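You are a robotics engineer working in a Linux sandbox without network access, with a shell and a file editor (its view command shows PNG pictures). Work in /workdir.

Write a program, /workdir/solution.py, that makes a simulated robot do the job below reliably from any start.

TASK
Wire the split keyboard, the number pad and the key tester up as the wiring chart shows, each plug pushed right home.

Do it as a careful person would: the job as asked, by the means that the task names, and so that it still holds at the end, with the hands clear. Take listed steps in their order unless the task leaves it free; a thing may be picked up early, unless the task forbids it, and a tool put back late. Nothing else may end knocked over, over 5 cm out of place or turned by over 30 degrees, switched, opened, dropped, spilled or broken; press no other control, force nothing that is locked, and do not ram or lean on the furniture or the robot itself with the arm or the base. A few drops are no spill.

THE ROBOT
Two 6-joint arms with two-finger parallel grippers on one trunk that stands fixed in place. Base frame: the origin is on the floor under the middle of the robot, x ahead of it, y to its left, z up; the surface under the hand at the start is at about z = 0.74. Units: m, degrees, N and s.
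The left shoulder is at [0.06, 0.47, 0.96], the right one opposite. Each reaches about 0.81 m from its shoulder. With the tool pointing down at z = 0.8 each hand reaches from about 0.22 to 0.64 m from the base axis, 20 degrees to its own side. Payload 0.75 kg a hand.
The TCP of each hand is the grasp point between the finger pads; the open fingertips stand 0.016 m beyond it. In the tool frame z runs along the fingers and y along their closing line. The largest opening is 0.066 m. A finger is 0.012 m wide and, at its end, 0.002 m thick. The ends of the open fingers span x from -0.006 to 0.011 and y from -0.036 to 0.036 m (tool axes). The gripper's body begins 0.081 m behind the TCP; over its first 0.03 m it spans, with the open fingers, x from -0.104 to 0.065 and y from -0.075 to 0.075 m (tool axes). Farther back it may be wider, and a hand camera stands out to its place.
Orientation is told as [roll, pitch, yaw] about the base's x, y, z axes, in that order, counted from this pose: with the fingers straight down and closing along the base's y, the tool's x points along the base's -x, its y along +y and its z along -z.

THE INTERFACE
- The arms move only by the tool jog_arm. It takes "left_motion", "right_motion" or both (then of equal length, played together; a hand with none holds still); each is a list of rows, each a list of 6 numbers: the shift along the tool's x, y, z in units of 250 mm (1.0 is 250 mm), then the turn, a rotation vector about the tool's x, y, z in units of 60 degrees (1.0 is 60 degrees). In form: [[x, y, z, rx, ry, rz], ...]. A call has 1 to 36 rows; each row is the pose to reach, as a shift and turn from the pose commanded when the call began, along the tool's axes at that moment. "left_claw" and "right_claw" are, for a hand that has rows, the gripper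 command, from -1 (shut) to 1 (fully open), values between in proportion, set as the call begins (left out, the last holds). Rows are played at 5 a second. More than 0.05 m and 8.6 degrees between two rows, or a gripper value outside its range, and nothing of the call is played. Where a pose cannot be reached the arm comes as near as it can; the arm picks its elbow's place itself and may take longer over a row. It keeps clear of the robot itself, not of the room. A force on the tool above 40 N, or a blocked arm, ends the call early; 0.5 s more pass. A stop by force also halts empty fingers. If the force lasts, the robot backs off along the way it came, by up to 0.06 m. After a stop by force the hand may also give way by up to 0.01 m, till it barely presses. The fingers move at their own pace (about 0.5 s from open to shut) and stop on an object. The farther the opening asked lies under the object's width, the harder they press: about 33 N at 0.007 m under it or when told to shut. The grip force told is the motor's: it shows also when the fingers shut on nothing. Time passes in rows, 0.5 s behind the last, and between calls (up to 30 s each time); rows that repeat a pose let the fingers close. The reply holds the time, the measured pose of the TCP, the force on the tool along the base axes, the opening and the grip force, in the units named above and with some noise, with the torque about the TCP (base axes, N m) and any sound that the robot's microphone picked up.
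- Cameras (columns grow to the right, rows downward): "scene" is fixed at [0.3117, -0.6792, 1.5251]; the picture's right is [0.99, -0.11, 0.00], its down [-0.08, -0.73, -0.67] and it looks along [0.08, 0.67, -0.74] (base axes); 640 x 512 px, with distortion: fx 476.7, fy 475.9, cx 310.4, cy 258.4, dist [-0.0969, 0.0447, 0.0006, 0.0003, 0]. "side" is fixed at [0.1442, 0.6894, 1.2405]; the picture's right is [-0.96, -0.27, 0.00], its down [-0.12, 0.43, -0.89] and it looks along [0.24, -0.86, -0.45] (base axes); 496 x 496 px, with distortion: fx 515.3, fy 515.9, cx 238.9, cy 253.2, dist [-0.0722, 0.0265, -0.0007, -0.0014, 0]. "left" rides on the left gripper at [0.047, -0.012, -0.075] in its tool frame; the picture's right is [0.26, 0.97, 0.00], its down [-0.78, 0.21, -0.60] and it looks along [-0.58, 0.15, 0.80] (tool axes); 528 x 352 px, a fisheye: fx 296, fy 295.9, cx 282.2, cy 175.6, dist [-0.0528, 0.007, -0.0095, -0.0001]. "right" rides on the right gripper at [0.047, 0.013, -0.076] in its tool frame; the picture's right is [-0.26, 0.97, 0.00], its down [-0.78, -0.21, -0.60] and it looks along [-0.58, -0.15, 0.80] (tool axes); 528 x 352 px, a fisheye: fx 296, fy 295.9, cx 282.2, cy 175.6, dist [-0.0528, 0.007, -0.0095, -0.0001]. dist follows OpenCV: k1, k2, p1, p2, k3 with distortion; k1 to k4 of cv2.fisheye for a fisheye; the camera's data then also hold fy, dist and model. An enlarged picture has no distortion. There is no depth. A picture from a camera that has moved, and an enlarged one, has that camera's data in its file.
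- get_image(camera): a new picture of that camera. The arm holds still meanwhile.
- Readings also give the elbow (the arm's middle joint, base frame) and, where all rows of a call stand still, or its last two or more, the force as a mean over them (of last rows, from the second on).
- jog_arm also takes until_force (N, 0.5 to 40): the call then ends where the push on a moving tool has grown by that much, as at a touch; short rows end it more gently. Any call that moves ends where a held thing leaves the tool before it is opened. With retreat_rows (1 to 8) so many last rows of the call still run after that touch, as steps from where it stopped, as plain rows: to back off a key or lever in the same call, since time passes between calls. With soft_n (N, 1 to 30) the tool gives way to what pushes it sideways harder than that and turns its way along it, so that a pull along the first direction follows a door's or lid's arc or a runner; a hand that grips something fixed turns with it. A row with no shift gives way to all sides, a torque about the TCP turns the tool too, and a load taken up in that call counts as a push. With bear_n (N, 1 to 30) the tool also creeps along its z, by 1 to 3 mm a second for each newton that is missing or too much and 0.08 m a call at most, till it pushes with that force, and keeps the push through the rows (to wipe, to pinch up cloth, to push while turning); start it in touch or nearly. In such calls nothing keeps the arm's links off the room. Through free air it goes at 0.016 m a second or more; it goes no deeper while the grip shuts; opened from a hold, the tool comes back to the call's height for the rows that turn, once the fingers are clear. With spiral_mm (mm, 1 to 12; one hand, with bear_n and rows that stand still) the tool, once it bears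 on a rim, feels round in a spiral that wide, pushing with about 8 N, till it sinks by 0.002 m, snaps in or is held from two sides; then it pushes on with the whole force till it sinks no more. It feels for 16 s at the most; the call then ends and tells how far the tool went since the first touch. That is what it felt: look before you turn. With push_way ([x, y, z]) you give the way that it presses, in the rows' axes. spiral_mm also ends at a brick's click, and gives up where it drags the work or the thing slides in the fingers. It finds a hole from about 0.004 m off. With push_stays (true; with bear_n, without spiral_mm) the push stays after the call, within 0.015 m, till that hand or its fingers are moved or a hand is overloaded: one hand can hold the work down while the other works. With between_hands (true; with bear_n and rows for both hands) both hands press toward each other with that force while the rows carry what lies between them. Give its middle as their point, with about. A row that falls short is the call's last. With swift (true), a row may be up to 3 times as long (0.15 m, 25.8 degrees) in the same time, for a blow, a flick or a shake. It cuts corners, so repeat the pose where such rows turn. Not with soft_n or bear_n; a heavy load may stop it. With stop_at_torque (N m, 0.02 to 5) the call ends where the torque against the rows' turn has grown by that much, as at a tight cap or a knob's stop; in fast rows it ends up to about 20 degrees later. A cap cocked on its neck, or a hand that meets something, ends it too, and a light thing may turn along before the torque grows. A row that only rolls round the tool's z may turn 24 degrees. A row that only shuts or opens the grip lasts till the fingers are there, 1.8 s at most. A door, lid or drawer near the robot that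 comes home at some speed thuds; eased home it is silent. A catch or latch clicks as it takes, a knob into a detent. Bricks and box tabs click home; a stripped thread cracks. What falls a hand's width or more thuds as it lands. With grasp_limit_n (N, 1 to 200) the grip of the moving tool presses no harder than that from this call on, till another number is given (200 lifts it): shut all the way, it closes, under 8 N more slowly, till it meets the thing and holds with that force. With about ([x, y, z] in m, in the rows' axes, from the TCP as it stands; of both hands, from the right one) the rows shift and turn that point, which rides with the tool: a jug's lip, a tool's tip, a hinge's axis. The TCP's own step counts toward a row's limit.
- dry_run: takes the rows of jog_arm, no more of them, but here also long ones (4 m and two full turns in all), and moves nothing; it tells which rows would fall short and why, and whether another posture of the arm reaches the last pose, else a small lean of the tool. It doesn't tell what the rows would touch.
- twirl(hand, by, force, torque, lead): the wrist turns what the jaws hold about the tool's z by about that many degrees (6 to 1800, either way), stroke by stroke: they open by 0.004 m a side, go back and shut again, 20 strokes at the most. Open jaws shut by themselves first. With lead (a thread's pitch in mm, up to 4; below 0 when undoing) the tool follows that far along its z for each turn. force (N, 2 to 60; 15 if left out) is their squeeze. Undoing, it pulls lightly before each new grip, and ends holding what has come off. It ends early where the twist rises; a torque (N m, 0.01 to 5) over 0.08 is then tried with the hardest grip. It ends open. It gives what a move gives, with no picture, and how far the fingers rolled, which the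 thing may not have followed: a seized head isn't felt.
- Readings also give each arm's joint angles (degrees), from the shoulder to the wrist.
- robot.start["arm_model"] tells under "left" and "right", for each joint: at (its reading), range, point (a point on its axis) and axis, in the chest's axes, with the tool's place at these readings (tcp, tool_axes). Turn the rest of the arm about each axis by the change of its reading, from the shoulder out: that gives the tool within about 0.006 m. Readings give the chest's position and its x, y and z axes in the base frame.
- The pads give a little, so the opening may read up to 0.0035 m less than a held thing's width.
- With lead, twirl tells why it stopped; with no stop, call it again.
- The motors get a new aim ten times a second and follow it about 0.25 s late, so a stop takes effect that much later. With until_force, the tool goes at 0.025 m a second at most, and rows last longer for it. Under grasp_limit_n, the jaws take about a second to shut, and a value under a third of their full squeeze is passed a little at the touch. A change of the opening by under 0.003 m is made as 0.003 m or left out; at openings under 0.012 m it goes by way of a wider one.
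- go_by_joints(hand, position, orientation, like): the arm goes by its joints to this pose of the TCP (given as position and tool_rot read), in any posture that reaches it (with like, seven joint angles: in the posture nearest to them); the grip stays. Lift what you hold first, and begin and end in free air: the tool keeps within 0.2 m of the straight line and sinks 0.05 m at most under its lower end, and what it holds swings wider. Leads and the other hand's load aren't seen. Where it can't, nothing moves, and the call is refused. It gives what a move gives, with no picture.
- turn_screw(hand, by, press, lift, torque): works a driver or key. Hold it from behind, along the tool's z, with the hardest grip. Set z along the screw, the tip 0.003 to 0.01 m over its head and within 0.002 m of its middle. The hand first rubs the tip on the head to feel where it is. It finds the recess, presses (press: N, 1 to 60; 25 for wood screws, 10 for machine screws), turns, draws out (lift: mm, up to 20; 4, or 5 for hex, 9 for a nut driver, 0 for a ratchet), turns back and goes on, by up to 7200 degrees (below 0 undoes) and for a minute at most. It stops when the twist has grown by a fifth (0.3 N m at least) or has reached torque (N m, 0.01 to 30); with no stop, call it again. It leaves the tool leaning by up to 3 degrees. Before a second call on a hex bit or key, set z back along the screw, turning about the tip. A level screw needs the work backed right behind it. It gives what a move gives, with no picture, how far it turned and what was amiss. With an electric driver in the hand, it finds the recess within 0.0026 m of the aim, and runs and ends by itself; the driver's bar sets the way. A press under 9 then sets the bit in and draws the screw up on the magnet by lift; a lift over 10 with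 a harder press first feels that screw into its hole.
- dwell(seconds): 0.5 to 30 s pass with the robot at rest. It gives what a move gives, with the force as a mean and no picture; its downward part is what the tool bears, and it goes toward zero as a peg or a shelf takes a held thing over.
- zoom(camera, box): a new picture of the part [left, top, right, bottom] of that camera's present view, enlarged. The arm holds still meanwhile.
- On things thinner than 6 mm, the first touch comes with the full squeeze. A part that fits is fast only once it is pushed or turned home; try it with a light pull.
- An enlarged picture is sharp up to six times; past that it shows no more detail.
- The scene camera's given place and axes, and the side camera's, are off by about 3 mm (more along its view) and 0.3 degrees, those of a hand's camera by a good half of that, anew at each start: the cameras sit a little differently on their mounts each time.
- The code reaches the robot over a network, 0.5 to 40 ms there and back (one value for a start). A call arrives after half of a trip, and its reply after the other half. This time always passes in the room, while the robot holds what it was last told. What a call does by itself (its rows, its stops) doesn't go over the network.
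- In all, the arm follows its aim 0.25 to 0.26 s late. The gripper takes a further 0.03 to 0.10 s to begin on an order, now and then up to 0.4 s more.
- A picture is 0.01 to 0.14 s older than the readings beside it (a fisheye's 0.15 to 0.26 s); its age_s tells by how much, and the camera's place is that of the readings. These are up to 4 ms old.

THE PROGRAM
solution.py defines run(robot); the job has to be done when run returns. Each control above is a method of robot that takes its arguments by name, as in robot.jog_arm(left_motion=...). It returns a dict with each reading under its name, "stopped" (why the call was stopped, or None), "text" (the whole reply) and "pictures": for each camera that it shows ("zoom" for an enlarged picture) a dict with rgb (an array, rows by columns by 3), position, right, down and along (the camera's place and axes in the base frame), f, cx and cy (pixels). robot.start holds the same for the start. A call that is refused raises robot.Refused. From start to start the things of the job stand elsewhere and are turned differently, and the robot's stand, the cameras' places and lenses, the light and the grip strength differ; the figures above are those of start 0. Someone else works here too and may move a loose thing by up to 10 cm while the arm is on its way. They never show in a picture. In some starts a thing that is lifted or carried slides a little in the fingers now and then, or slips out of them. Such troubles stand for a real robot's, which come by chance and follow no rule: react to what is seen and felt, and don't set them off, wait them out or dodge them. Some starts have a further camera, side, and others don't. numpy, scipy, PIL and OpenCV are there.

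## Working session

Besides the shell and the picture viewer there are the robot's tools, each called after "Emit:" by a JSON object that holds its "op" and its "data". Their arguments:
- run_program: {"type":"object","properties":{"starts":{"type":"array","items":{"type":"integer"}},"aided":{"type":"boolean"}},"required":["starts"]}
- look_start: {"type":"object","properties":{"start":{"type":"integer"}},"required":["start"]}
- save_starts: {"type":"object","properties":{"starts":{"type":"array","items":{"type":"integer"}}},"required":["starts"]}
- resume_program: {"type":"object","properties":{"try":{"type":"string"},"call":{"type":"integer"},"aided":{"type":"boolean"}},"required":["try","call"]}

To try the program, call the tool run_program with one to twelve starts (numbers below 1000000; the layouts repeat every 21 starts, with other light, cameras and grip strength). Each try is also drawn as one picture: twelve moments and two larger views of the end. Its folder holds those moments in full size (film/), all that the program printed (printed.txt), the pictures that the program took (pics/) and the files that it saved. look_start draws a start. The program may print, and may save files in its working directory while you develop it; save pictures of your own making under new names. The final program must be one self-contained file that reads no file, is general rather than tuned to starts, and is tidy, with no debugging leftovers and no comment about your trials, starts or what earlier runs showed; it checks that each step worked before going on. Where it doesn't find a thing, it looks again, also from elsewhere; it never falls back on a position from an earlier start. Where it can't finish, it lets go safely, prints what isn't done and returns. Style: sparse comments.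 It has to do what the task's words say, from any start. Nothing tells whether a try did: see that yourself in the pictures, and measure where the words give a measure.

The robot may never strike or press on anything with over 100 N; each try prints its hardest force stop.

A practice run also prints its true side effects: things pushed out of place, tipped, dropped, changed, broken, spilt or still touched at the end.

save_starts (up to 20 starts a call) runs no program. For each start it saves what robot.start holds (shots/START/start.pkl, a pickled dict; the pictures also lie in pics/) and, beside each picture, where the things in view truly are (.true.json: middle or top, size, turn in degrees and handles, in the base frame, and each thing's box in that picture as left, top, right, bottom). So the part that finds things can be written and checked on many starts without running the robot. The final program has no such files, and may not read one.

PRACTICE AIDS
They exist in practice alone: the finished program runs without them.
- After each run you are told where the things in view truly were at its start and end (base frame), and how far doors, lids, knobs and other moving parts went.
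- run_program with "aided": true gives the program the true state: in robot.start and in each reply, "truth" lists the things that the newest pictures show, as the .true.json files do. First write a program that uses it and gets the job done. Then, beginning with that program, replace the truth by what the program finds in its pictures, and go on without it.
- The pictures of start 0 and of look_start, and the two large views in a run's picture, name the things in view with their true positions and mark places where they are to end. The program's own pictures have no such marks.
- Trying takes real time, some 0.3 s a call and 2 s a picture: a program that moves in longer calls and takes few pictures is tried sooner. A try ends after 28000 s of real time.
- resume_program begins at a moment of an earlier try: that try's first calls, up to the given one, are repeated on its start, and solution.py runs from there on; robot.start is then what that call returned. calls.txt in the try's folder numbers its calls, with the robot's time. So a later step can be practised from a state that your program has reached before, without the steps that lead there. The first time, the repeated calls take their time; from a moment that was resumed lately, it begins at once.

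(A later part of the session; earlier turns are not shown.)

```bash
cd /workdir && sed -n 1150,1723p solution.py | head -c 29500
```

```text
    def sweep(self):
        """Looks over the table for the plugs that are still loose."""
        wanted = [socket.sort for socket in self.having(EMPTY)]
        known = np.array([plug.middle()[1] for plug in self.loose if plug.sort in wanted] or [0.4])
        front = max(socket.pose[0, 3] for socket in self.sockets)
        rows = sorted(np.arange(0.36, -0.37, -0.18), key=lambda y: np.abs(known - y).min() > 0.11)
        seen, self.clutter, self.crossings = [], [], Counter()
        for y, x, height in [(y, 0.32, 0.26) for y in rows] + [(y, 0.35, 0.19) for y in np.arange(0.45, -0.46, -0.18)]:
            arm = self.arms[int(y < 0)]
            view = self.overview(arm, [x, y + 0.02 * (self.rounds % 3 - 1), TABLE + height],
                                 box_points(shift(front, y, TABLE), 250 - front / MM, 0, 115, 0))
            floor, plugs = self.plugs_in(view, (0.21, y - 0.14), (front + 0.008, y + 0.14), wanted,
                                         spread([6, 6, 4], [3, 3, 12]))
            self.clutter += [(colour, floor.points[mask][::5]) for colour, mask in floor.masks.items()]
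            self.crossings |= Counter(floor.crossings())
            for plug in plugs:
                plug.quality -= 0.3 * sum(plug.colour == colour and norm(plug.middle() - place) < 0.025
                                          for colour, place in self.misses)
                plug.finder = arm
            seen += plugs
            self.loose = []
            for plug in sorted(seen, key=lambda plug: -plug.quality):
                same = [other for other in self.loose if other.colour == plug.colour]
                if (sum(other.kind == plug.kind for other in same) < wanted.count(plug.sort)
                        and all(norm(other.middle() - plug.middle()) > 0.018 for other in same)):
                    self.loose.append(plug)
            if sum(plug.quality > 2.05 for plug in self.loose) == len(wanted):
                break

    def refind(self, arm, plug, radius, leeway):
        """Measures a plug anew; gives the view and the plug's pose, or None."""
        middle = plug.middle()
        view = self.look(arm, box_points(shift(*middle), -radius - 8, radius, radius, 0))
        reach = (radius + 30) * MM
        _, plugs = self.plugs_in(view, middle[:2] - reach, middle[:2] + reach, [plug.sort], leeway, middle[2])
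        plugs = [other for other in plugs if other.sharp and norm(other.middle() - middle) < radius * MM
                 and abs(heading(inv(plug.pose) @ other.pose)) < 35]
        if not plugs:
            return None
        plug.pose = max(plugs, key=lambda other: other.quality - 10 * norm(other.middle() - middle)).pose
        return view, plug.pose

    def fumble(self, plug, what):
        """Counts a failed grasp. After one, the plug is taken higher up; after two, it is pulled away by its cord."""
        self.fumbles[plug.sort] += 1
        return Setback(f'the {plug.colour} plug {what}')

    def hover(self, arm, plug, grasp):
        """Brings the open fingers over a plug; gives the far and the near sighting of it."""
        expected = plug.middle()
        for x, y, z in ((0.008, 0.04, -0.075), (0.015, 0, -0.1), (0.015, -0.03, -0.08)):
            above = level(plug.pose) @ grasp @ shift(x, arm.sign * y, z)
            self.travel(arm, above if arm.strain(above) < np.inf else level(plug.pose) @ grasp @ shift(z=z))
            far = self.refind(arm, plug, 45, spread([6, 6, 8], [4, 4, 12]))
            if far:
                break
        else:
            self.misses.append((plug.colour, plug.middle()))
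            raise self.fumble(plug, 'is not where it was')
        for _ in range(3):
            before = level(plug.pose)
            if not arm.step(shift(z=0.028) @ before @ grasp, [shift(z=0.045) @ before @ grasp], claw=0.044):
                raise self.fumble(plug, 'cannot be reached')
            leeway = spread(6, [5, 5, 12])
            near = self.refind(arm, plug, 24, leeway) or self.refind(arm, plug, 40, leeway)
            if not near:
                raise self.fumble(plug, 'does not show from near by')
            if (np.abs(gap(before, level(plug.pose))) < spread(8, 6)).all():
                break
        if plug.finder:
            plug.finder.high_error[:2] += 0.7 * np.clip(plug.middle() - expected, -0.02, 0.02)[:2]
        return far, near

    def close_on(self, arm, start, goal, opening):
        """Lowers the fingers at start, slides them over the table to goal and shuts them; gives the width held."""
        if not (arm.step(shift(z=0.024) @ start, claw=opening) and arm.anchored):
            raise Setback('the hand did not get over the plug')
        for up in (0.014, 0.006):
            arm.nudge(PAD, carry(start, PAD) + up * UP, learn=up > 0.01)
        way = carry(goal, PAD) - carry(start, PAD)
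        for part in np.linspace(0, 1, 2 + int(norm(way) / 0.012)) if norm(way) > MM else ():
            arm.nudge(PAD, carry(start, PAD) + part * way + 1.5 * MM * UP, learn=False)
        arm.nudge(PAD, carry(goal, PAD), learn=False)
        miss = carry(arm.pose(), PAD) - carry(goal, PAD)
        if miss[2] > 1.2 * MM:
            if arm.value('contact_force')[2] < 4:
                arm.nudge(PAD, carry(goal, PAD) - 0.7 * min(miss[2], 0.004) * UP, learn=False)
            arm.step(arm.pose(), force=NO_FORCE, rest=1)
        arm.grip(0)
        return arm.value('width') + PAD_GIVE

    def grasp(self, arm, plug, pitch, flipped=False):
        """Closes the fingers on a plug. Tells whether they hold it by its sides, and whether a cable lies across it."""
        width = BODIES[plug.kind][1] * MM
        opening = width + 0.009
        strands = find_strands(plug, self.hover(arm, plug, grasp_of(plug.kind, pitch, flipped)))
        roll = angles(plug.pose)[0]
        clearance = -1.0 if abs(roll) > 15 else 4.3 if self.fumbles[plug.sort] % 2 else 1.2
        grasp = grasp_of(plug.kind, pitch, flipped, clearance * MM)
        offset, caught = landing(grasp, opening, strands)
        if caught > 200 and self.fumbles[plug.sort] in (0, 1, 4, 5):
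            self.fumbles[plug.sort] |= 1
            raise self.fumble(plug, 'lies under a cable')
        goal = stance(plug) @ grasp
        floor = carry(plug.pose, body_points(plug.kind))[:, 2].min() + (clearance - 0.5) * MM
        goal = goal @ shift(z=min(0, carry(goal, hand_points(opening))[:, 2].min() - floor))
        start = shift(*level(plug.pose)[:3, 0] * offset) @ goal
        held = self.close_on(arm, goal if self.obstructed(start, opening) else start, goal, opening)
        square = -1.0 < (held - width) / MM < 0.6
        if not square and (abs(roll) < 15 or not 0.007 < held < width + 0.003):
            self.let_go(arm)
            raise self.fumble(plug, 'was not gripped cleanly')
        plug.in_hand = inv(arm.pose()) @ stance(plug)
        plug.in_hand[1, 3] = arm.finger_offset
        if not square:
            # Held on edge: it is to be let go a little above the table, rolled back or, the next time, rolled on.
            self.on_edge[plug.sort] += 1
            plug.in_hand = plug.in_hand @ inv(frame(euler(38 * np.sign(roll) * (-1)**self.on_edge[plug.sort]), 0.012 * UP))
        across = (np.abs(strands - [-0.004, 0, 0.008]) < [0.02, 0.003, 0.006]).all(1).sum()
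        return square, offset < -MM or across > 20

    def lift(self, arm, plug, back):
        """Draws what is held back along the table and raises it."""
        start = shift(*back + 0.004 * UP) @ arm.pose()
        arm.step(shift(-0.008, 0, max(0.016, CARRY_HEIGHT - 0.004 - plug.pose[2, 3])) @ start,
                 [start] if norm(back) else [], force=NO_FORCE, pace=0.015)
        if not arm.anchored:
            arm.anchor(shift(z=0.02) @ arm.reading())

    def pick(self, arm, plug, socket, pitch, flipped=False):
        square, from_under = self.grasp(arm, plug, pitch, flipped)
        self.held, self.fumbles[plug.sort], self.misses = (arm, plug, socket), 0, []
        self.lift(arm, plug, level(plug.pose)[:3, 0] * -0.04 * from_under)
        return square

    def crowding(self, place, colour):
        """How much cable lies about a place; that of the given colour counts less."""
        return sum((0.3 if other == colour else 1) * np.exp(-(((marks - place[:2]) / [0.035, 0.028])**2).sum(1)).sum()
                   for other, marks in self.clutter) / 12

    def before_row(self, place):
        """Whether a place lies on the table in front of the devices."""
        return place[0] > 0.22 and self.sockets[-1].pose[1, 3] - 0.1 < place[1] < self.sockets[0].pose[1, 3] + 0.02

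    def has_slack(self, socket, place, run):
        """Whether the cord, at this run from the socket's plug, can be at a place without pulling at its other end."""
        twin = self.twin(socket)
        return twin.state == EMPTY or norm(carry(twin.pose, [-0.04, 0, 0]) - place) < LENGTHS[socket.colour] - run - 0.05

    def pulls(self, floor, plug, socket):
        """Ways to pull a plug away by its cord, as (cost, frame on the cord, shift), the best first."""
        start, pulls = plug.middle(), []
        runs = floor.runs_from(plug.colour, start)
        for crowd, T in floor.pinches(plug.colour, (runs > 0.04) & (runs < 0.2)):
            run = floor.at(runs, T[:3, 3])
            for length, yaw in product((0.05, 0.08, 0.11), range(70, 291, 22)):
                way = length * euler(yaw=yaw)[:, 0]
                end = T[:3, 3] + way
                if norm(start - end) > run + 0.03 and self.before_row(end) and self.has_slack(socket, end, run):
                    rest = end + run * unit(start - end)
                    cost = (crowd / 6 + 12 * run + 8 * length + self.crowding(rest, plug.colour)
                            + 80 * max(0, rest[0] + 0.07 - socket.pose[0, 3]) + 8 * abs(rest[1] - socket.pose[1, 3]))
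                    pulls.append((cost, T, way))
        return sorted(pulls, key=lambda pull: pull[0])

    def pinch_at(self, arm, T):
        """What it costs to take a cord at T, and the tool's pose for it."""
        turns = [tool_axes(pitch, heading(T) + yaw) for pitch, yaw in product((0, -12, -24), (0, 180))]
        tools = [frame(R, T[:3, 3] - R @ [2.5 * MM, 0, 16 * MM] - MM * UP) for R in turns]
        costs = [self.hold_cost(arm, tool, 0.02) + k / 10 for k, tool in enumerate(tools)]
        return min(costs), tools[np.argmin(costs)]

    def plan_pull(self, arm, plug, socket):
        start = plug.middle()
        for aside in np.roll([0, -0.06, 0.06], socket.tries):
            view = self.overview(arm, [0.33, start[1] + aside, TABLE + 0.22], box_points(shift(*start), -200, 20, 140, 0))
            floor = Floor(view, start[:2] - [0.24, 0.2], start[:2] + [0.04, 0.2], TABLE + 3 * MM)
            for _, T, way in self.pulls(floor, plug, socket)[:90:3]:
                strain, tool = self.pinch_at(arm, T)
                if strain + arm.strain(shift(*way) @ tool) < 8:
                    return tool, way
        raise Setback(f'the {plug.colour} cord cannot be taken')

    def drag(self, plug, socket):
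        """Pulls a plug out of a tight place by its cord."""
        arm = self.arms[int(plug.middle()[1] + 0.03 * (-1)**socket.tries < 0)]
        self.fumbles[plug.sort] += 1
        self.misses.append((plug.colour, plug.middle()))
        tool, way = self.plan_pull(arm, plug, socket)
        for back in (0.08, 0.045):
            place = carry(tool, [0, 0, 0.016])
            self.travel(arm, tool @ shift(z=-back))
            floor = Floor(self.look(arm, box_points(shift(*place), -45, 45, 45, 0)), place[:2] - 0.06, place[:2] + 0.06,
                          TABLE + 3 * MM)
            pinches = list(floor.pinches(plug.colour, norm(floor.points - place[:2], axis=-1) < 0.03))
            if not pinches:
                raise Setback(f'the {plug.colour} cord is not where it was')
            _, tool = self.pinch_at(arm, min(pinches, key=lambda pinch: pinch[0] + norm(pinch[1][:3, 3] - place) / MM)[1])
        if not 0.002 < self.close_on(arm, tool, tool, 0.02) < 0.006:
            self.let_go(arm)
            raise Setback(f'the {plug.colour} cord was not gripped cleanly')
        start = shift(z=0.012) @ arm.pose()
        arm.step(shift(*way - 0.006 * UP) @ start, [start, shift(*way) @ start], force=NO_FORCE, pace=0.008)
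        self.let_go(arm)
        self.fumbles[plug.sort] = self.fumbles[plug.sort] // 4 * 4 + 4

    def sight(self, arm, plug, socket=None, search=7):
        """Measures the plug in the fingers, and the socket through the gap between them."""
        if arm.value('width') < 0.005:
            self.let_go(arm)
            raise Setback(f'the {plug.colour} plug slipped out')
        H = plug.in_hand
        points = box_points(arm.pose() @ H, -34, PINS[plug.kind][0], 8, 5)
        view = self.look(arm, np.vstack([points, box_points(socket.pose, 0, 0, 8, 9)]) if socket else points)
        yaw = 180 * (H[0, 0] > 0)
        flat = frame(FINGERS_DOWN @ euler(0, np.degrees(np.arctan2(H[2, 0], abs(H[0, 0]))), yaw), H[:3, 3])
        pivot = shift(*carry(inv(flat), PAD))
        starts = [view.tool @ flat @ pivot @ frame(euler(0, tilt), [x * MM, 0, z * MM]) @ inv(pivot) for x, z, tilt in SLIPS]
        P, share = best_fit(view, starts, plug.sort, spread(3, [1, 8, 1]), 2.5)
        if share < 0.4:
            raise Setback(f'the {plug.colour} plug does not sit in the fingers')
        plug.in_hand = H = inv(view.tool) @ P
        arm.finger_offset = float(np.clip(H[1, 3], -0.003, 0.003))
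        if not socket:
            return False
        hide_fingers(view, arm.value('width'), arm.finger_offset, 0.4 * MM)
        view.hide(view.pixels(body_points(plug.kind), P), 0.5 * view.scale(P))
        if socket.tries < 4 and -9 < self.tip(arm, plug, socket)[0] / MM < -2 and snagged(view, P, plug.kind):
            raise Setback(f'a cord hangs on the {plug.colour} plug')
        view.hide(view.pixels(pin_points(plug.kind), P), 0.5 * view.scale(P))
        for score, S in search_face(view, socket.pose, [socket.kind], search, search, (0,), 0.2)[:2]:
            S, share = fit_socket(view, S, socket.kind, spread(2.5, [0.5, 0.3, 1.5]), 1.0)
            if share > 0.7 and score > 0.6:
                socket.pose = S
                return True
        return False

    def put_down(self):
        """Lays the held plug on the table, where it can be taken up again, and lets go."""
        arm, plug, socket = self.held
        plug.pose = arm.pose() @ plug.in_hand
        spot = self.free_spot(arm, plug, socket)
        if spot is None:
            spot = shift(0, 0, TABLE + 0.006 - plug.pose[2, 3]) @ shift(-0.03) @ plug.pose
        tool = spot @ inv(plug.in_hand)
        arm.step(shift(z=0.003) @ tool, [shift(-0.012, 0, 0.01) @ arm.pose(), shift(z=CARRY_HEIGHT - spot[2, 3]) @ tool],
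                 force=NO_FORCE, pace=0.02)
        plug.pose = spot
        self.let_go(arm)

    def let_go(self, arm):
        arm.grip(min(arm.value('width') + 0.011, WIDE_OPEN))
        self.held = None
        arm.step(shift(-0.003, 0, 0.035) @ arm.pose(), force=NO_FORCE, rest=0, pace=0.015)

    # Plugging in

    def tip(self, arm, plug, socket):
        """The pin's tip in the socket's frame."""
        return carry(inv(socket.pose) @ arm.pose() @ plug.in_hand, [socket.pin, 0, 0])

    def tool_for(self, plug, socket, depth):
        return socket.pose @ shift(depth - socket.pin) @ inv(plug.in_hand)

    def check_hold(self, arm, plug, socket):
        tool = self.tool_for(plug, socket, socket.pin)
        x, _, z = carry(inv(socket.face()) @ tool, hand_points(arm.value('width'))).T
        overlap = SOCKET_HEIGHTS[plug.kind] + BODIES[plug.kind][2] / 2 * MM - z.min()
        meets = (x > -0.001) & (z < (DEVICES[socket.device][1] + 10) * MM)
        if arm.strain(tool, 0.5) == np.inf or z.min() < 0.002 or meets.any() or overlap < (2.5 - 0.5 * socket.tries) * MM:
            raise Setback(f'the {plug.colour} plug sits badly in the fingers')

    def line_up(self, arm, plug, socket):
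        """Brings the pin up to the hole, once the socket has shown past the plug."""
        seen = self.sight(arm, plug, socket, 10)
        for depth in (-0.013, -0.03, -0.02, -0.013):
            self.check_hold(arm, plug, socket)
            arm.step(self.tool_for(plug, socket, depth))
            seen = self.sight(arm, plug, socket, 7 if seen else 14) or seen
            if seen and depth == -0.013:
                break
        if not seen and socket.tries < 2:
            raise Setback(f'{socket.name} does not show past the plug')
        arm.step(self.tool_for(plug, socket, -0.009))
        for depth in (-6.5, -4.5, -3.5, -3, -2.5):
            arm.nudge(carry(plug.in_hand, [socket.pin, 0, 0]), carry(socket.pose, [depth * MM, 0, 0]), learn=depth < -4)
            if depth in (-6.5, -3.5):
                self.sight(arm, plug, socket, 3)
            tip = self.tip(arm, plug, socket)
            if depth > -5 and np.abs(tip[1:]).max() < 0.8 * MM:
                break
        arm.nudge(carry(plug.in_hand, [socket.pin, 0, 0]), carry(socket.pose, [1.0 * MM, 0, 0]), learn=False)

    def snapped(self):
        return self.rig.snaps > self.snaps

    def enter(self, arm, plug, socket):
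        """Steers the pin over the plate under a light push till it sinks in; gives that push, or None."""
        push, aside, depth = 0.0, np.zeros(2), -np.inf
        for _ in range(14):
            if self.snapped():
                break
            self.sight(arm, plug)
            reached = self.tip(arm, plug, socket)[0]
            if push > 4 and reached < min(-0.7, depth + 0.3) * MM:
                # The pin bears on the plate, so that is nearer along the line of sight than it looked.
                ray = (socket.pose - arm.pose() @ arm.camera)[:3, 3]
                socket.pose = shift(*ray * reached / (ray @ socket.pose[:3, 0])) @ socket.pose
                push = 3.0
            depth, *miss = self.tip(arm, plug, socket) / MM
            off = np.abs(miss)
            if push > 11 or (depth > 1.0 and off.max() < 3):
                return push
            if off.max() > 5:
                break
            aside = np.where(off > 0.5, aside * (aside * miss < 0) - np.clip(0.5 * np.array(miss), -1, 1), aside / 2)
            aside = np.clip(aside, [-6, -4], [6, 4])
            push = 3.0 if push < 3 or off.max() > 1.9 else push + (3.0 if off.max() < 1.2 else 1.2)
            arm.step(self.tool_for(plug, socket, (depth + 1.5) * MM), force=socket.pose[:3, :3] @ np.r_[push, aside])
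        return push if self.snapped() else None

    def press(self, arm, plug, socket, push):
        """Pushes straight in, ever harder, till the plug snaps, and then once more."""
        stops = 0
        for force in [force for force in (7, 11, 15, 18, 21, 24, 27, 30) if force > push]:
            depth, snapped = self.tip(arm, plug, socket)[0], self.snapped()
            if depth > socket.pin + 3 * MM or (force > 18 and depth < 0.5 * MM and not snapped):
                break
            push = min(push + 3, 30) if snapped else force
            goal = self.tool_for(plug, socket, depth + (0.7 if snapped else 1.5) * MM)
            stops += not arm.step(goal, force=push * socket.pose[:3, 0])
            if snapped or stops == 2:
                break
        snapped = self.snapped()
        arm.step(arm.pose(), force=NO_FORCE, rest=1)
        if not snapped:
            self.sight(arm, plug, socket, 4)
        socket.shortfall = 0.0 if snapped else max(0.0, socket.pin - self.tip(arm, plug, socket)[0])
        socket.state = HOME if snapped else STARTED if socket.shortfall < socket.pin - 2 * MM else EMPTY

    def insert(self, arm, plug, socket):
        self.sight(arm, plug)
        self.check_hold(arm, plug, socket)
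        before = self.tool_for(plug, socket, -0.022)
        above = shift(-0.008, 0, CARRY_HEIGHT - TABLE - SOCKET_HEIGHTS[socket.kind]) @ before
        if not arm.step(before, [above], pace=0.025):
            raise Setback('the hand was stopped on its way')
        self.snaps = self.rig.snaps
        for _ in range(4):
            self.line_up(arm, plug, socket)
            push = self.enter(arm, plug, socket)
            if push is not None:
                self.press(arm, plug, socket, push)
            if socket.state != EMPTY:
                return self.let_go(arm)
            arm.step(shift(*socket.pose[:3, 0] * -0.016) @ arm.pose(), force=NO_FORCE)
        raise Setback(f'the plug did not go into {socket.name}')

    def push_again(self, socket):
        """Takes hold of a plug that stands out of its socket and pushes it home."""
        socket.pushes += 1
        _, arm, pitch = min(self.ways(socket), key=lambda way: way[0])
        plug = Plug(*socket.sort, socket.pose @ shift(-socket.shortfall), 3)
        try:
            grasp = grasp_of(plug.kind, pitch)
            self.hover(arm, plug, grasp)
            goal = stance(plug) @ grasp
            self.close_on(arm, goal, goal, BODIES[plug.kind][1] * MM + 0.009)
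            plug.in_hand = inv(arm.pose()) @ stance(plug)
            self.sight(arm, plug)
            socket.pose[:3, 3] = carry(arm.pose() @ plug.in_hand, [socket.shortfall, 0, 0])
            self.snaps = self.rig.snaps
            if socket.pushes == 3 and socket.shortfall > 1.5 * MM:
                self.take_out(arm, plug, socket)
            else:
                self.press(arm, plug, socket, 0)
        finally:
            self.let_go(arm)
            self.examine(socket)

    def take_out(self, arm, plug, socket):
        """Draws a plug that will not go home out of its socket, to begin anew."""
        arm.step(self.tool_for(plug, socket, -0.02), force=-4 * socket.pose[:3, 0], pace=0.004)
        socket.state, self.held = EMPTY, (arm, plug, socket)
        self.put_down()

    # Planning

    def hold_cost(self, arm, tool, opening):
        return np.inf if self.obstructed(tool, opening) else arm.strain(tool) + 0.3 * arm.strain(shift(z=0.04) @ tool)

    def grasp_cost(self, arm, pose, kind, pitch, flipped=False):
        return self.hold_cost(arm, level(pose) @ grasp_of(kind, pitch, flipped), BODIES[kind][1] * MM + 0.009)

    def ways(self, socket):
        """The arms and pitches that can push a plug into this socket, as (cost, arm, pitch)."""
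        liked, ways = -16 + (0, -6, 5)[socket.tries % 3], []
        for arm, pitch in product(self.arms, PITCHES):
            strain, steeper = (arm.strain(socket.pose @ grasp_of(socket.kind, pitch + more), 0.5) for more in (0, 2.5))
            cost = strain + 5 * (steeper == np.inf) + ((pitch - liked) / 14)**2 + max(0, -32 - pitch) / 3
            if cost < np.inf:
                ways.append((cost, arm, pitch))
        if not ways:
            raise Setback(f'{socket.name} is out of reach')
        least = min(way[0] for way in ways)
        return [(cost - least, arm, pitch) for cost, arm, pitch in ways]

    def best_way(self, pose, socket, ways):
        return min(((cost + self.grasp_cost(arm, pose, socket.kind, pitch), arm, pitch) for cost, arm, pitch in ways),
                   key=lambda way: way[0])

    def blocks(self, pose, socket):
        x, y, _ = carry(inv(socket.pose) @ pose, np.outer([6, -13, -30], EYE[0]) * MM).T
        return SOCKET_HEIGHTS[socket.kind] < 0.02 and ((x > -0.058) & (np.abs(y) < 0.02)).any()

    def free_spot(self, arm, plug, socket):
        """A clear place to lay a held plug down, from which it can be plugged into its socket."""
        front = min(other.pose[0, 3] for other in self.sockets)
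        ways, here, facing, spots = self.ways(socket), plug.middle(), heading(plug.pose), []
        yaws = (0, -40, 40) if abs(facing) < 90 else np.sign(facing) * np.array([0, 40, 80, 120])
        for back, aside, yaw in product((0.045, 0.07, 0.095, 0.12), np.arange(-0.2, 0.201, 0.02), yaws):
            middle = np.array([front - back - 0.013, here[1] + aside, TABLE + BODIES[plug.kind][2] / 2 * MM])
            spot = frame(euler(yaw=yaw), middle) @ shift(0.013)
            cost = (5 * norm(middle - here) + 12 * abs(middle[1] - socket.pose[1, 3]) + abs(yaw) / 20
                    + min(self.crowding(middle, plug.colour), 6)
                    + 4 * any(self.blocks(spot, other) for other in self.having(EMPTY)))
            if self.before_row(middle) and self.has_slack(socket, carry(spot, [-0.04, 0, 0]), 0.027):
                spots.append((cost, spot))
        best = (np.inf, None)
        for cost, spot in sorted(spots, key=lambda item: item[0]):
            if cost < best[0]:
                cost += self.hold_cost(arm, spot @ inv(plug.in_hand), BODIES[plug.kind][1] * MM + 0.011)
            if cost < best[0]:
                cost += 2 * np.mean([min(self.best_way(spot @ frame(euler(yaw=swing)), socket, ways)[0], 8)
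                                     for swing in (0, -25, 25)])
                best = min(best, (cost, spot), key=lambda item: item[0])
        return best[1]

    def shift_plug(self, plug, socket):
        """Moves a plug to a better place on the table."""
        holds = [(self.grasp_cost(arm, plug.pose, plug.kind, pitch, flipped) + ((pitch + 16) / 16)**2 + 3 * flipped,
                  k, pitch, flipped) for k, arm in enumerate(self.arms) for pitch in PITCHES for flipped in (False, True)]
        if min(holds)[0] == np.inf or self.fumbles[plug.sort] % 4 == 2:
            return self.drag(plug, socket)
        _, k, pitch, flipped = min(holds)
        self.pick(self.arms[k], plug, socket, pitch, flipped)
        self.put_down()

    def twin(self, socket):
        return next(other for other in self.sockets if other.colour == socket.colour and other is not socket)

    def hindrance(self, job, later):
        """What it costs to do a job before another: its cable is laid over the other's plug, or the like."""
        (socket, plug), (other_socket, other) = job, later
        trail = [carry(socket.pose, [-0.055, 0, 0]), *carry(plug.pose, [[-0.055, 0, 0], [-0.11, 0, 0]])]
        cord = carry(other.pose, [[-0.035, 0, 0], [-0.11, 0, 0]])
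        return (4 * max(0, 1 - distance_to(other.middle(), trail) / 0.04) + 6 * self.blocks(other.pose, socket)
                + max(0, 1 - distance_to(carry(other_socket.pose, [-0.04, 0, 0]), trail) / 0.03)
                + 2 * max(0, 1 - distance_to(plug.middle(), cord) / 0.025))

    def jobs(self):
        """The empty sockets, each with its loose plug."""
        jobs = []
        for socket in self.having(EMPTY):
            mates = [plug for plug in self.loose if plug.sort == socket.sort and all(plug is not job[1] for job in jobs)]
            side = (socket.pose - self.twin(socket).pose)[1, 3]
            if mates:
                jobs.append((socket, max(mates, key=lambda plug: plug.middle()[1] * side)))
        if not jobs:
            raise Setback('no loose plug was found')
        return jobs

    def next_job(self, jobs):
        """The first job of the order that tangles the cables least.

        A plug that is carried over a cable which lies on top of its own hooks it, and drags its end along if that is loose.
        """
        plugs = dict(jobs)
        hindrance = {(job[0], later[0]): self.hindrance(job, later) for job, later in permutations(jobs, 2)}

        def steps(loose, layers):
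            ys = {end: plugs[end].middle()[1] if end in loose else end.pose[1, 3] for end in self.sockets}
            for socket in loose:
                passed = [end for end in self.sockets if end.colour != socket.colour
                          and (ys[end] - ys[socket]) * (ys[end] - socket.pose[1, 3]) < 0]
                rest = tuple(other for other in loose if other is not socket)
                cost = (sum(hindrance[socket, other] for other in rest) + 0.3 * (self.twin(socket) in rest) * len(loose)**0.5
                        + sum(2.5 + 4 * (end in loose) for end in passed if (end.colour, socket.colour) in layers))
                yield cost + least(rest, layers | {(socket.colour, end.colour) for end in passed}), socket

        @lru_cache(None)
        def least(loose, layers):
            return min((cost for cost, _ in steps(loose, layers)), default=0)

        layers = frozenset(pair for pair, count in self.crossings.items() if count > max(5, self.crossings[pair[::-1]]))
        costs = {socket: cost + 2 * socket.tries + 3 * max(0, 2.2 - plugs[socket].quality)
                 for cost, socket in steps(tuple(plugs), layers)}
        return min(jobs, key=lambda job: costs[job[0]])

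    def plug_next(self):
        self.sweep()
        jobs = self.jobs()
        socket, plug = self.next_job(jobs)
        cost, arm, pitch = self.best_way(plug.pose, socket, self.ways(socket))
        blockers = [job for job in jobs if job[1] is not plug and self.blocks(job[1].pose, socket)]
        socket.tries += 1
        if blockers or cost > 6 + socket.tries or self.fumbles[plug.sort] % 4 == 2:
            its_socket, in_the_way = blockers[0] if blockers else (socket, plug)
            self.shift_plug(in_the_way, its_socket)
            socket.tries -= 1
            return
        self.locate(arm, socket, pitch)
        if socket.device in self.squared:
            if not self.pick(arm, plug, socket, pitch):
                return self.put_down()
            self.insert(arm, plug, socket)
            self.loose.remove(plug)
            self.examine(socket)

    def advance(self):
        """Does the next step; True once every plug has been seen home.
```

Emit:
{"op": "run_program", "data": {"starts": [212,213,214,215,216,217,218,219,220]}}

```text
start 212: the program ran to its end; ended at 652 s after 530 calls; force stops 0; side effects: none; picture: runs/031_start212/film.png
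truly, at the start (base frame, m): red cable middle [0.289, 0.156, 0.743]; red plug middle [0.37, 0.225, 0.745], turned -78.0 degrees; red plug middle [0.391, 0.127, 0.745], turned -78.0 degrees; yellow cable middle [0.299, 0.108, 0.744]; yellow plug middle [0.386, 0.169, 0.744], turned -83.0 degrees; yellow plug middle [0.397, 0.07, 0.744], turned -83.0 degrees; blue cable middle [0.247, -0.062, 0.741]; blue plug middle [0.371, 0.012, 0.744], turned -100.0 degrees; blue plug middle [0.327, -0.186, 0.745], turned -109.0 degrees; green cable middle [0.29, -0.216, 0.743]; green plug middle [0.352, -0.124, 0.745], turned -61.0 degrees; green plug middle [0.397, -0.217, 0.745], turned -63.0 degrees; main keyboard half middle [0.541, -0.107, 0.761], turned -90.0 degrees; key tester middle [0.546, 0.171, 0.767], turned -91.0 degrees; number pad middle [0.548, 0.036, 0.761], turned -90.0 degrees; power pack middle [0.541, 0.289, 0.773], turned -84.0 degrees
truly, at the end (base frame, m): red cable middle [0.392, 0.25, 0.754]; red plug middle [0.485, 0.29, 0.768], turned -89.0 degrees; red plug middle [0.486, 0.213, 0.768], turned -90.0 degrees; yellow cable middle [0.393, 0.084, 0.751]; yellow plug middle [0.486, 0.129, 0.768], turned -90.0 degrees; yellow plug middle [0.485, 0.036, 0.755], turned -90.0 degrees; blue cable middle [0.387, 0.048, 0.751]; blue plug middle [0.486, 0.171, 0.768], turned -90.0 degrees; blue plug middle [0.485, -0.072, 0.755], turned -90.0 degrees; green cable middle [0.392, -0.192, 0.747]; green plug middle [0.488, -0.147, 0.755], turned -90.0 degrees; green plug middle [0.488, -0.238, 0.755], turned -90.0 degrees; power pack middle [0.549, 0.29, 0.773], turned -90.0 degrees; second keyboard half middle [0.549, -0.278, 0.761], turned -90.0 degrees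; key tester middle [0.549, 0.171, 0.767], turned -90.0 degrees; main keyboard half middle [0.549, -0.107, 0.761], turned -90.0 degrees

start 213: the program ran to its end; ended at 759 s after 631 calls; force stops 0; side effects: none; picture: runs/031_start213/film.png
truly, at the start (base frame, m): red cable middle [0.372, 0.125, 0.743]; red plug middle [0.471, 0.165, 0.745], turned -95.0 degrees; red plug middle [0.462, 0.066, 0.745], turned -95.0 degrees; yellow cable middle [0.34, 0.048, 0.744]; yellow plug middle [0.421, 0.121, 0.744], turned -74.0 degrees; yellow plug middle [0.441, 0.022, 0.744], turned -76.0 degrees; blue cable middle [0.354, -0.124, 0.742]; blue plug middle [0.447, -0.017, 0.744], turned -82.0 degrees; blue plug middle [0.471, -0.204, 0.744], turned -82.0 degrees; green cable middle [0.337, -0.328, 0.743]; green plug middle [0.408, -0.245, 0.745], turned -68.0 degrees; green plug middle [0.445, -0.338, 0.745], turned -68.0 degrees; main keyboard half middle [0.598, -0.153, 0.761], turned -90.0 degrees; number pad middle [0.591, -0.018, 0.761], turned -97.0 degrees; power pack middle [0.576, 0.254, 0.773], turned -82.0 degrees; key tester middle [0.582, 0.132, 0.767], turned -85.0 degrees
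truly, at the end (base frame, m): red cable middle [0.443, 0.206, 0.754]; red plug middle [0.536, 0.253, 0.768], turned -89.0 degrees; red plug middle [0.536, 0.172, 0.768], turned -85.0 degrees; yellow cable middle [0.491, 0.088, 0.76]; yellow plug middle [0.536, 0.09, 0.768], turned -91.0 degrees; yellow plug middle [0.535, -0.021, 0.755], turned -91.0 degrees; blue cable middle [0.439, 0.006, 0.751]; blue plug middle [0.536, 0.132, 0.768], turned -89.0 degrees; blue plug middle [0.535, -0.118, 0.755], turned -90.0 degrees; green cable middle [0.442, -0.232, 0.747]; green plug middle [0.538, -0.193, 0.755], turned -90.0 degrees; green plug middle [0.538, -0.273, 0.755], turned -90.0 degrees; second keyboard half middle [0.599, -0.313, 0.761], turned -90.0 degrees; power pack middle [0.599, 0.253, 0.773], turned -90.0 degrees; main keyboard half middle [0.599, -0.153, 0.761], turned -90.0 degrees; key tester middle [0.599, 0.132, 0.767], turned -90.0 degrees

start 214: the program ran to its end; ended at 716 s after 576 calls; force stops 0; side effects: none; picture: runs/031_start214/film.png
truly, at the start (base frame, m): red cable middle [0.362, 0.125, 0.744]; red plug middle [0.395, 0.218, 0.745], turned -57.0 degrees; red plug middle [0.477, 0.145, 0.745], turned -56.0 degrees; yellow cable middle [0.371, 0.113, 0.743]; yellow plug middle [0.473, 0.168, 0.744], turned -85.0 degrees; yellow plug middle [0.453, 0.071, 0.745], turned -80.0 degrees; blue cable middle [0.312, -0.022, 0.742]; blue plug middle [0.435, 0.037, 0.744], turned -109.0 degrees; blue plug middle [0.387, -0.146, 0.744], turned -108.0 degrees; green cable middle [0.35, -0.275, 0.743]; green plug middle [0.455, -0.245, 0.745], turned -102.0 degrees; green plug middle [0.435, -0.343, 0.745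], turned -102.0 degrees; key tester middle [0.581, 0.167, 0.767], turned -93.0 degrees; power pack middle [0.598, 0.3, 0.773], turned -90.0 degrees; number pad middle [0.598, 0.036, 0.761], turned -90.0 degrees; main keyboard half middle [0.579, -0.103, 0.761], turned -85.0 degrees
truly, at the end (base frame, m): red cable middle [0.443, 0.254, 0.754]; red plug middle [0.536, 0.3, 0.768], turned -90.0 degrees; red plug middle [0.536, 0.208, 0.768], turned -90.0 degrees; yellow cable middle [0.452, 0.087, 0.758]; yellow plug middle [0.536, 0.124, 0.768], turned -90.0 degrees; yellow plug middle [0.535, 0.038, 0.755], turned 90.0 degrees; blue cable middle [0.436, 0.035, 0.758]; blue plug middle [0.536, 0.166, 0.768], turned -90.0 degrees; blue plug middle [0.535, -0.068, 0.755], turned -90.0 degrees; green cable middle [0.442, -0.189, 0.747]; green plug middle [0.538, -0.142, 0.755], turned -90.0 degrees; green plug middle [0.539, -0.237, 0.755], turned -90.0 degrees; power pack middle [0.599, 0.3, 0.773], turned -90.0 degrees; second keyboard half middle [0.599, -0.277, 0.761], turned -90.0 degrees; key tester middle [0.599, 0.166, 0.767], turned -90.0 degrees; main keyboard half middle [0.599, -0.102, 0.761], turned -90.0 degrees

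start 215: the program ran to its end; ended at 801 s after 644 calls; force stops 0; side effects: none; picture: runs/031_start215/film.png
truly, at the start (base frame, m): red cable middle [0.35, 0.231, 0.743]; red plug middle [0.451, 0.278, 0.745], turned -87.0 degrees; red plug middle [0.438, 0.184, 0.745], turned -89.0 degrees; yellow cable middle [0.365, 0.1, 0.743]; yellow plug middle [0.463, 0.118, 0.744], turned -110.0 degrees; yellow plug middle [0.446, 0.026, 0.744], turned -109.0 degrees; blue cable middle [0.368, -0.151, 0.742]; blue plug middle [0.467, -0.049, 0.744], turned -86.0 degrees; blue plug middle [0.479, -0.238, 0.744], turned -86.0 degrees; green cable middle [0.289, -0.255, 0.742]; green plug middle [0.378, -0.192, 0.745], turned -82.0 degrees; green plug middle [0.392, -0.292, 0.745], turned -83.0 degrees; power pack middle [0.579, 0.255, 0.773], turned -84.0 degrees; key tester middle [0.587, 0.132, 0.767], turned -92.0 degrees; number pad middle [0.587, -0.001, 0.761], turned -84.0 degrees; main keyboard half middle [0.581, -0.145, 0.761], turned -88.0 degrees
truly, at the end (base frame, m): red cable middle [0.443, 0.216, 0.755]; red plug middle [0.536, 0.255, 0.768], turned -90.0 degrees; red plug middle [0.536, 0.174, 0.768], turned -90.0 degrees; yellow cable middle [0.443, 0.048, 0.751]; yellow plug middle [0.536, 0.09, 0.768], turned -90.0 degrees; yellow plug middle [0.535, 0.001, 0.755], turned -89.0 degrees; blue cable middle [0.454, -0.023, 0.751]; blue plug middle [0.536, 0.131, 0.768], turned -89.0 degrees; blue plug middle [0.535, -0.11, 0.755], turned -89.0 degrees; green cable middle [0.451, -0.199, 0.75]; green plug middle [0.538, -0.185, 0.755], turned -91.0 degrees; green plug middle [0.539, -0.273, 0.755], turned -90.0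 degrees; second keyboard half middle [0.599, -0.313, 0.761], turned -90.0 degrees; power pack middle [0.599, 0.255, 0.773], turned -90.0 degrees; main keyboard half middle [0.599, -0.145, 0.761], turned -90.0 degrees; key tester middle [0.599, 0.132, 0.767], turned -90.0 degrees

start 216: the program ran to its end; ended at 876 s after 702 calls; force stops 1, the hardest at 40 N; side effects: none; picture: runs/031_start216/film.png
truly, at the start (base frame, m): red cable middle [0.353, 0.301, 0.743]; red plug middle [0.453, 0.338, 0.745], turned -97.0 degrees; red plug middle [0.441, 0.239, 0.745], turned -97.0 degrees; yellow cable middle [0.355, 0.155, 0.743]; yellow plug middle [0.454, 0.196, 0.744], turned -96.0 degrees; yellow plug middle [0.443, 0.096, 0.744], turned -96.0 degrees; blue cable middle [0.328, -0.004, 0.742]; blue plug middle [0.466, 0.03, 0.744], turned -118.0 degrees; blue plug middle [0.377, -0.136, 0.744], turned -118.0 degrees; green cable middle [0.35, -0.272, 0.743]; green plug middle [0.452, -0.235, 0.745], turned -98.0 degrees; green plug middle [0.438, -0.334, 0.745], turned -98.0 degrees; key tester middle [0.579, 0.167, 0.767], turned -93.0 degrees; main keyboard half middle [0.583, -0.099, 0.761], turned -88.0 degrees; power pack middle [0.579, 0.3, 0.773], turned -89.0 degrees; number pad middle [0.598, 0.036, 0.761], turned -90.0 degrees
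truly, at the end (base frame, m): red cable middle [0.443, 0.254, 0.754]; red plug middle [0.536, 0.299, 0.768], turned -90.0 degrees; red plug middle [0.536, 0.208, 0.768], turned -89.0 degrees; yellow cable middle [0.444, 0.087, 0.751]; yellow plug middle [0.535, 0.125, 0.768], turned -90.0 degrees; yellow plug middle [0.535, 0.036, 0.755], turned -90.0 degrees; blue cable middle [0.433, 0.055, 0.749]; blue plug middle [0.536, 0.167, 0.768], turned -90.0 degrees; blue plug middle [0.535, -0.064, 0.755], turned -90.0 degrees; green cable middle [0.442, -0.177, 0.747]; green plug middle [0.538, -0.139, 0.755], turned -90.0 degrees; green plug middle [0.538, -0.218, 0.755], turned -90.0 degrees; power pack middle [0.599, 0.299, 0.773], turned -90.0 degrees; second keyboard half middle [0.599, -0.259, 0.761], turned -90.0 degrees; key tester middle [0.599, 0.166, 0.767], turned -90.0 degrees

start 217: the program ran to its end; ended at 2882 s after 2291 calls; force stops 4, the hardest at 45 N; side effects: blue cable is still touched; picture: runs/031_start217/film.png
truly, at the start (base frame, m): red cable middle [0.309, 0.142, 0.743]; red plug middle [0.38, 0.223, 0.745], turned -70.0 degrees; red plug middle [0.414, 0.129, 0.745], turned -70.0 degrees; yellow cable middle [0.303, 0.136, 0.744]; yellow plug middle [0.42, 0.175, 0.744], turned -90.0 degrees; yellow plug middle [0.368, 0.067, 0.744], turned -97.0 degrees; blue cable middle [0.273, -0.01, 0.743]; blue plug middle [0.339, 0.116, 0.745], turned -69.0 degrees; blue plug middle [0.402, -0.056, 0.744], turned -66.0 degrees; green cable middle [0.298, -0.256, 0.743]; green plug middle [0.407, -0.25, 0.745], turned -114.0 degrees; green plug middle [0.366, -0.341, 0.745], turned -114.0 degrees; main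 keyboard half middle [0.537, -0.105, 0.761], turned -93.0 degrees; power pack middle [0.522, 0.294, 0.773], turned -93.0 degrees; key tester middle [0.548, 0.175, 0.767], turned -90.0 degrees; number pad middle [0.535, 0.041, 0.761], turned -96.0 degrees
truly, at the end (base frame, m): red cable middle [0.382, 0.27, 0.758]; red plug middle [0.484, 0.292, 0.768], turned -89.0 degrees; red plug middle [0.466, 0.247, 0.768], turned -106.0 degrees; yellow cable middle [0.353, 0.36, 0.685]; yellow plug middle [0.345, 0.241, 0.748], turned -161.0 degrees; yellow plug middle [0.351, 0.373, 0.534], turned 93.0 degrees; blue cable middle [0.226, -0.042, 0.78]; blue plug middle [0.272, -0.027, 0.753], turned -111.0 degrees; blue plug middle [0.268, 0.04, 0.744], turned 10.0 degrees; green cable middle [0.392, -0.182, 0.747]; green plug middle [0.488, -0.145, 0.755], turned -90.0 degrees; green plug middle [0.489, -0.222, 0.755], turned -90.0 degrees; power pack middle [0.548, 0.293, 0.773], turned -89.0 degrees; key tester middle [0.515, 0.188, 0.767], turned -108.0 degrees; second keyboard half middle [0.549, -0.262, 0.761], turned -90.0 degrees; main keyboard half middle [0.549, -0.106, 0.761], turned -90.0 degrees
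Not done: no plug is home in key tester USB 1.
Not done: no plug is home in key tester USB 2.
Not done: no plug is home in number pad USB.
Not done: no plug is home in main half USB.
Last trouble: key tester USB 1 is not as it was.

start 218: the program ran to its end; ended at 652 s after 532 calls; force stops 0; side effects: none; picture: runs/031_start218/film.png
truly, at the start (base frame, m): red cable middle [0.32, 0.348, 0.743]; red plug middle [0.416, 0.394, 0.745], turned -92.0 degrees; red plug middle [0.413, 0.294, 0.745], turned -92.0 degrees; yellow cable middle [0.288, 0.144, 0.743]; yellow plug middle [0.365, 0.216, 0.744], turned -74.0 degrees; yellow plug middle [0.391, 0.121, 0.744], turned -77.0 degrees; blue cable middle [0.245, -0.049, 0.741]; blue plug middle [0.304, 0.069, 0.744], turned -75.0 degrees; blue plug middle [0.38, -0.088, 0.744], turned -64.0 degrees; green cable middle [0.293, -0.209, 0.743]; green plug middle [0.4, -0.191, 0.745], turned -108.0 degrees; green plug middle [0.369, -0.286, 0.745], turned -108.0 degrees; main keyboard half middle [0.54, -0.046, 0.761], turned -92.0 degrees; number pad middle [0.548, 0.086, 0.761], turned -90.0 degrees; second keyboard half middle [0.544, -0.2, 0.761], turned -92.0 degrees; key tester middle [0.542, 0.236, 0.767], turned -88.0 degrees
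truly, at the end (base frame, m): red cable middle [0.393, 0.323, 0.754]; red plug middle [0.486, 0.366, 0.768], turned -90.0 degrees; red plug middle [0.486, 0.279, 0.768], turned -90.0 degrees; yellow cable middle [0.393, 0.143, 0.752]; yellow plug middle [0.486, 0.195, 0.768], turned -90.0 degrees; yellow plug middle [0.485, 0.086, 0.755], turned -90.0 degrees; blue cable middle [0.39, 0.112, 0.751]; blue plug middle [0.486, 0.237, 0.768], turned -90.0 degrees; blue plug middle [0.485, -0.012, 0.755], turned -90.0 degrees; green cable middle [0.391, -0.123, 0.747]; green plug middle [0.488, -0.086, 0.755], turned -90.0 degrees; green plug middle [0.488, -0.162, 0.755], turned -90.0 degrees; power pack middle [0.549, 0.366, 0.773], turned -90.0 degrees; key tester middle [0.549, 0.237, 0.767], turned -90.0 degrees; second keyboard half middle [0.548, -0.202, 0.761], turned -90.0 degrees; number pad middle [0.549, 0.086, 0.761], turned -90.0 degrees

start 219: the program ran to its end; ended at 911 s after 714 calls; force stops 0; side effects: none; picture: runs/031_start219/film.png
truly, at the start (base frame, m): red cable middle [0.342, 0.296, 0.743]; red plug middle [0.427, 0.36, 0.745], turned -81.0 degrees; red plug middle [0.442, 0.261, 0.745], turned -81.0 degrees; yellow cable middle [0.332, 0.163, 0.743]; yellow plug middle [0.425, 0.216, 0.744], turned -88.0 degrees; yellow plug middle [0.426, 0.116, 0.744], turned -88.0 degrees; blue cable middle [0.272, 0.023, 0.742]; blue plug middle [0.402, 0.079, 0.744], turned -109.0 degrees; blue plug middle [0.341, -0.1, 0.744], turned -109.0 degrees; green cable middle [0.337, -0.27, 0.743]; green plug middle [0.428, -0.211, 0.745], turned -84.0 degrees; green plug middle [0.438, -0.31, 0.745], turned -84.0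 degrees; main keyboard half middle [0.543, -0.057, 0.761], turned -93.0 degrees; number pad middle [0.548, 0.086, 0.761], turned -90.0 degrees; power pack middle [0.523, 0.36, 0.773], turned -84.0 degrees; second keyboard half middle [0.548, -0.213, 0.761], turned -90.0 degrees
truly, at the end (base frame, m): red cable middle [0.392, 0.315, 0.754]; red plug middle [0.486, 0.359, 0.768], turned -89.0 degrees; red plug middle [0.486, 0.273, 0.768], turned -90.0 degrees; yellow cable middle [0.393, 0.14, 0.75]; yellow plug middle [0.486, 0.189, 0.768], turned -90.0 degrees; yellow plug middle [0.485, 0.086, 0.755], turned -90.0 degrees; blue cable middle [0.391, 0.104, 0.751]; blue plug middle [0.486, 0.231, 0.768], turned -90.0 degrees; blue plug middle [0.485, -0.024, 0.755], turned -90.0 degrees; green cable middle [0.392, -0.135, 0.747]; green plug middle [0.489, -0.099, 0.755], turned -90.0 degrees; green plug middle [0.489, -0.173, 0.755], turned -90.0 degrees; power pack middle [0.549, 0.359, 0.773], turned -90.0 degrees; key tester middle [0.549, 0.231, 0.767], turned -90.0 degrees; second keyboard half middle [0.549, -0.213, 0.761], turned -90.0 degrees; number pad middle [0.549, 0.086, 0.761], turned -90.0 degrees

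start 220: the program ran to its end; ended at 715 s after 577 calls; force stops 0; side effects: none; picture: runs/031_start220/film.png
truly, at the start (base frame, m): red cable middle [0.271, 0.157, 0.743]; red plug middle [0.367, 0.2, 0.745], turned -93.0 degrees; red plug middle [0.363, 0.099, 0.746], turned -96.0 degrees; yellow cable middle [0.339, 0.062, 0.744]; yellow plug middle [0.429, 0.106, 0.744], turned -87.0 degrees; yellow plug middle [0.433, 0.006, 0.744], turned -87.0 degrees; blue cable middle [0.275, -0.131, 0.742]; blue plug middle [0.387, -0.043, 0.744], turned -93.0 degrees; blue plug middle [0.374, -0.232, 0.744], turned -93.0 degrees; green cable middle [0.321, -0.312, 0.743]; green plug middle [0.419, -0.264, 0.745], turned -91.0 degrees; green plug middle [0.417, -0.364, 0.745], turned -91.0 degrees; main keyboard half middle [0.537, -0.148, 0.761], turned -81.0 degrees; second keyboard half middle [0.534, -0.31, 0.761], turned -81.0 degrees; number pad middle [0.548, -0.014, 0.761], turned -90.0 degrees; key tester middle [0.529, 0.123, 0.767], turned -98.0 degrees
truly, at the end (base frame, m): red cable middle [0.392, 0.207, 0.754]; red plug middle [0.485, 0.248, 0.768], turned -91.0 degrees; red plug middle [0.486, 0.165, 0.768], turned -90.0 degrees; yellow cable middle [0.395, 0.046, 0.751]; yellow plug middle [0.486, 0.081, 0.768], turned -90.0 degrees; yellow plug middle [0.485, -0.015, 0.755], turned -90.0 degrees; blue cable middle [0.386, 0.007, 0.75]; blue plug middle [0.486, 0.123, 0.768], turned -90.0 degrees; blue plug middle [0.485, -0.109, 0.755], turned -90.0 degrees; green cable middle [0.392, -0.224, 0.747]; green plug middle [0.488, -0.184, 0.755], turned -90.0 degrees; green plug middle [0.488, -0.265, 0.755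], turned -90.0 degrees; second keyboard half middle [0.549, -0.305, 0.761], turned -90.0 degrees; power pack middle [0.548, 0.246, 0.773], turned -91.0 degrees; main keyboard half middle [0.549, -0.144, 0.761], turned -90.0 degrees; key tester middle [0.549, 0.123, 0.767], turned -90.0 degrees
```

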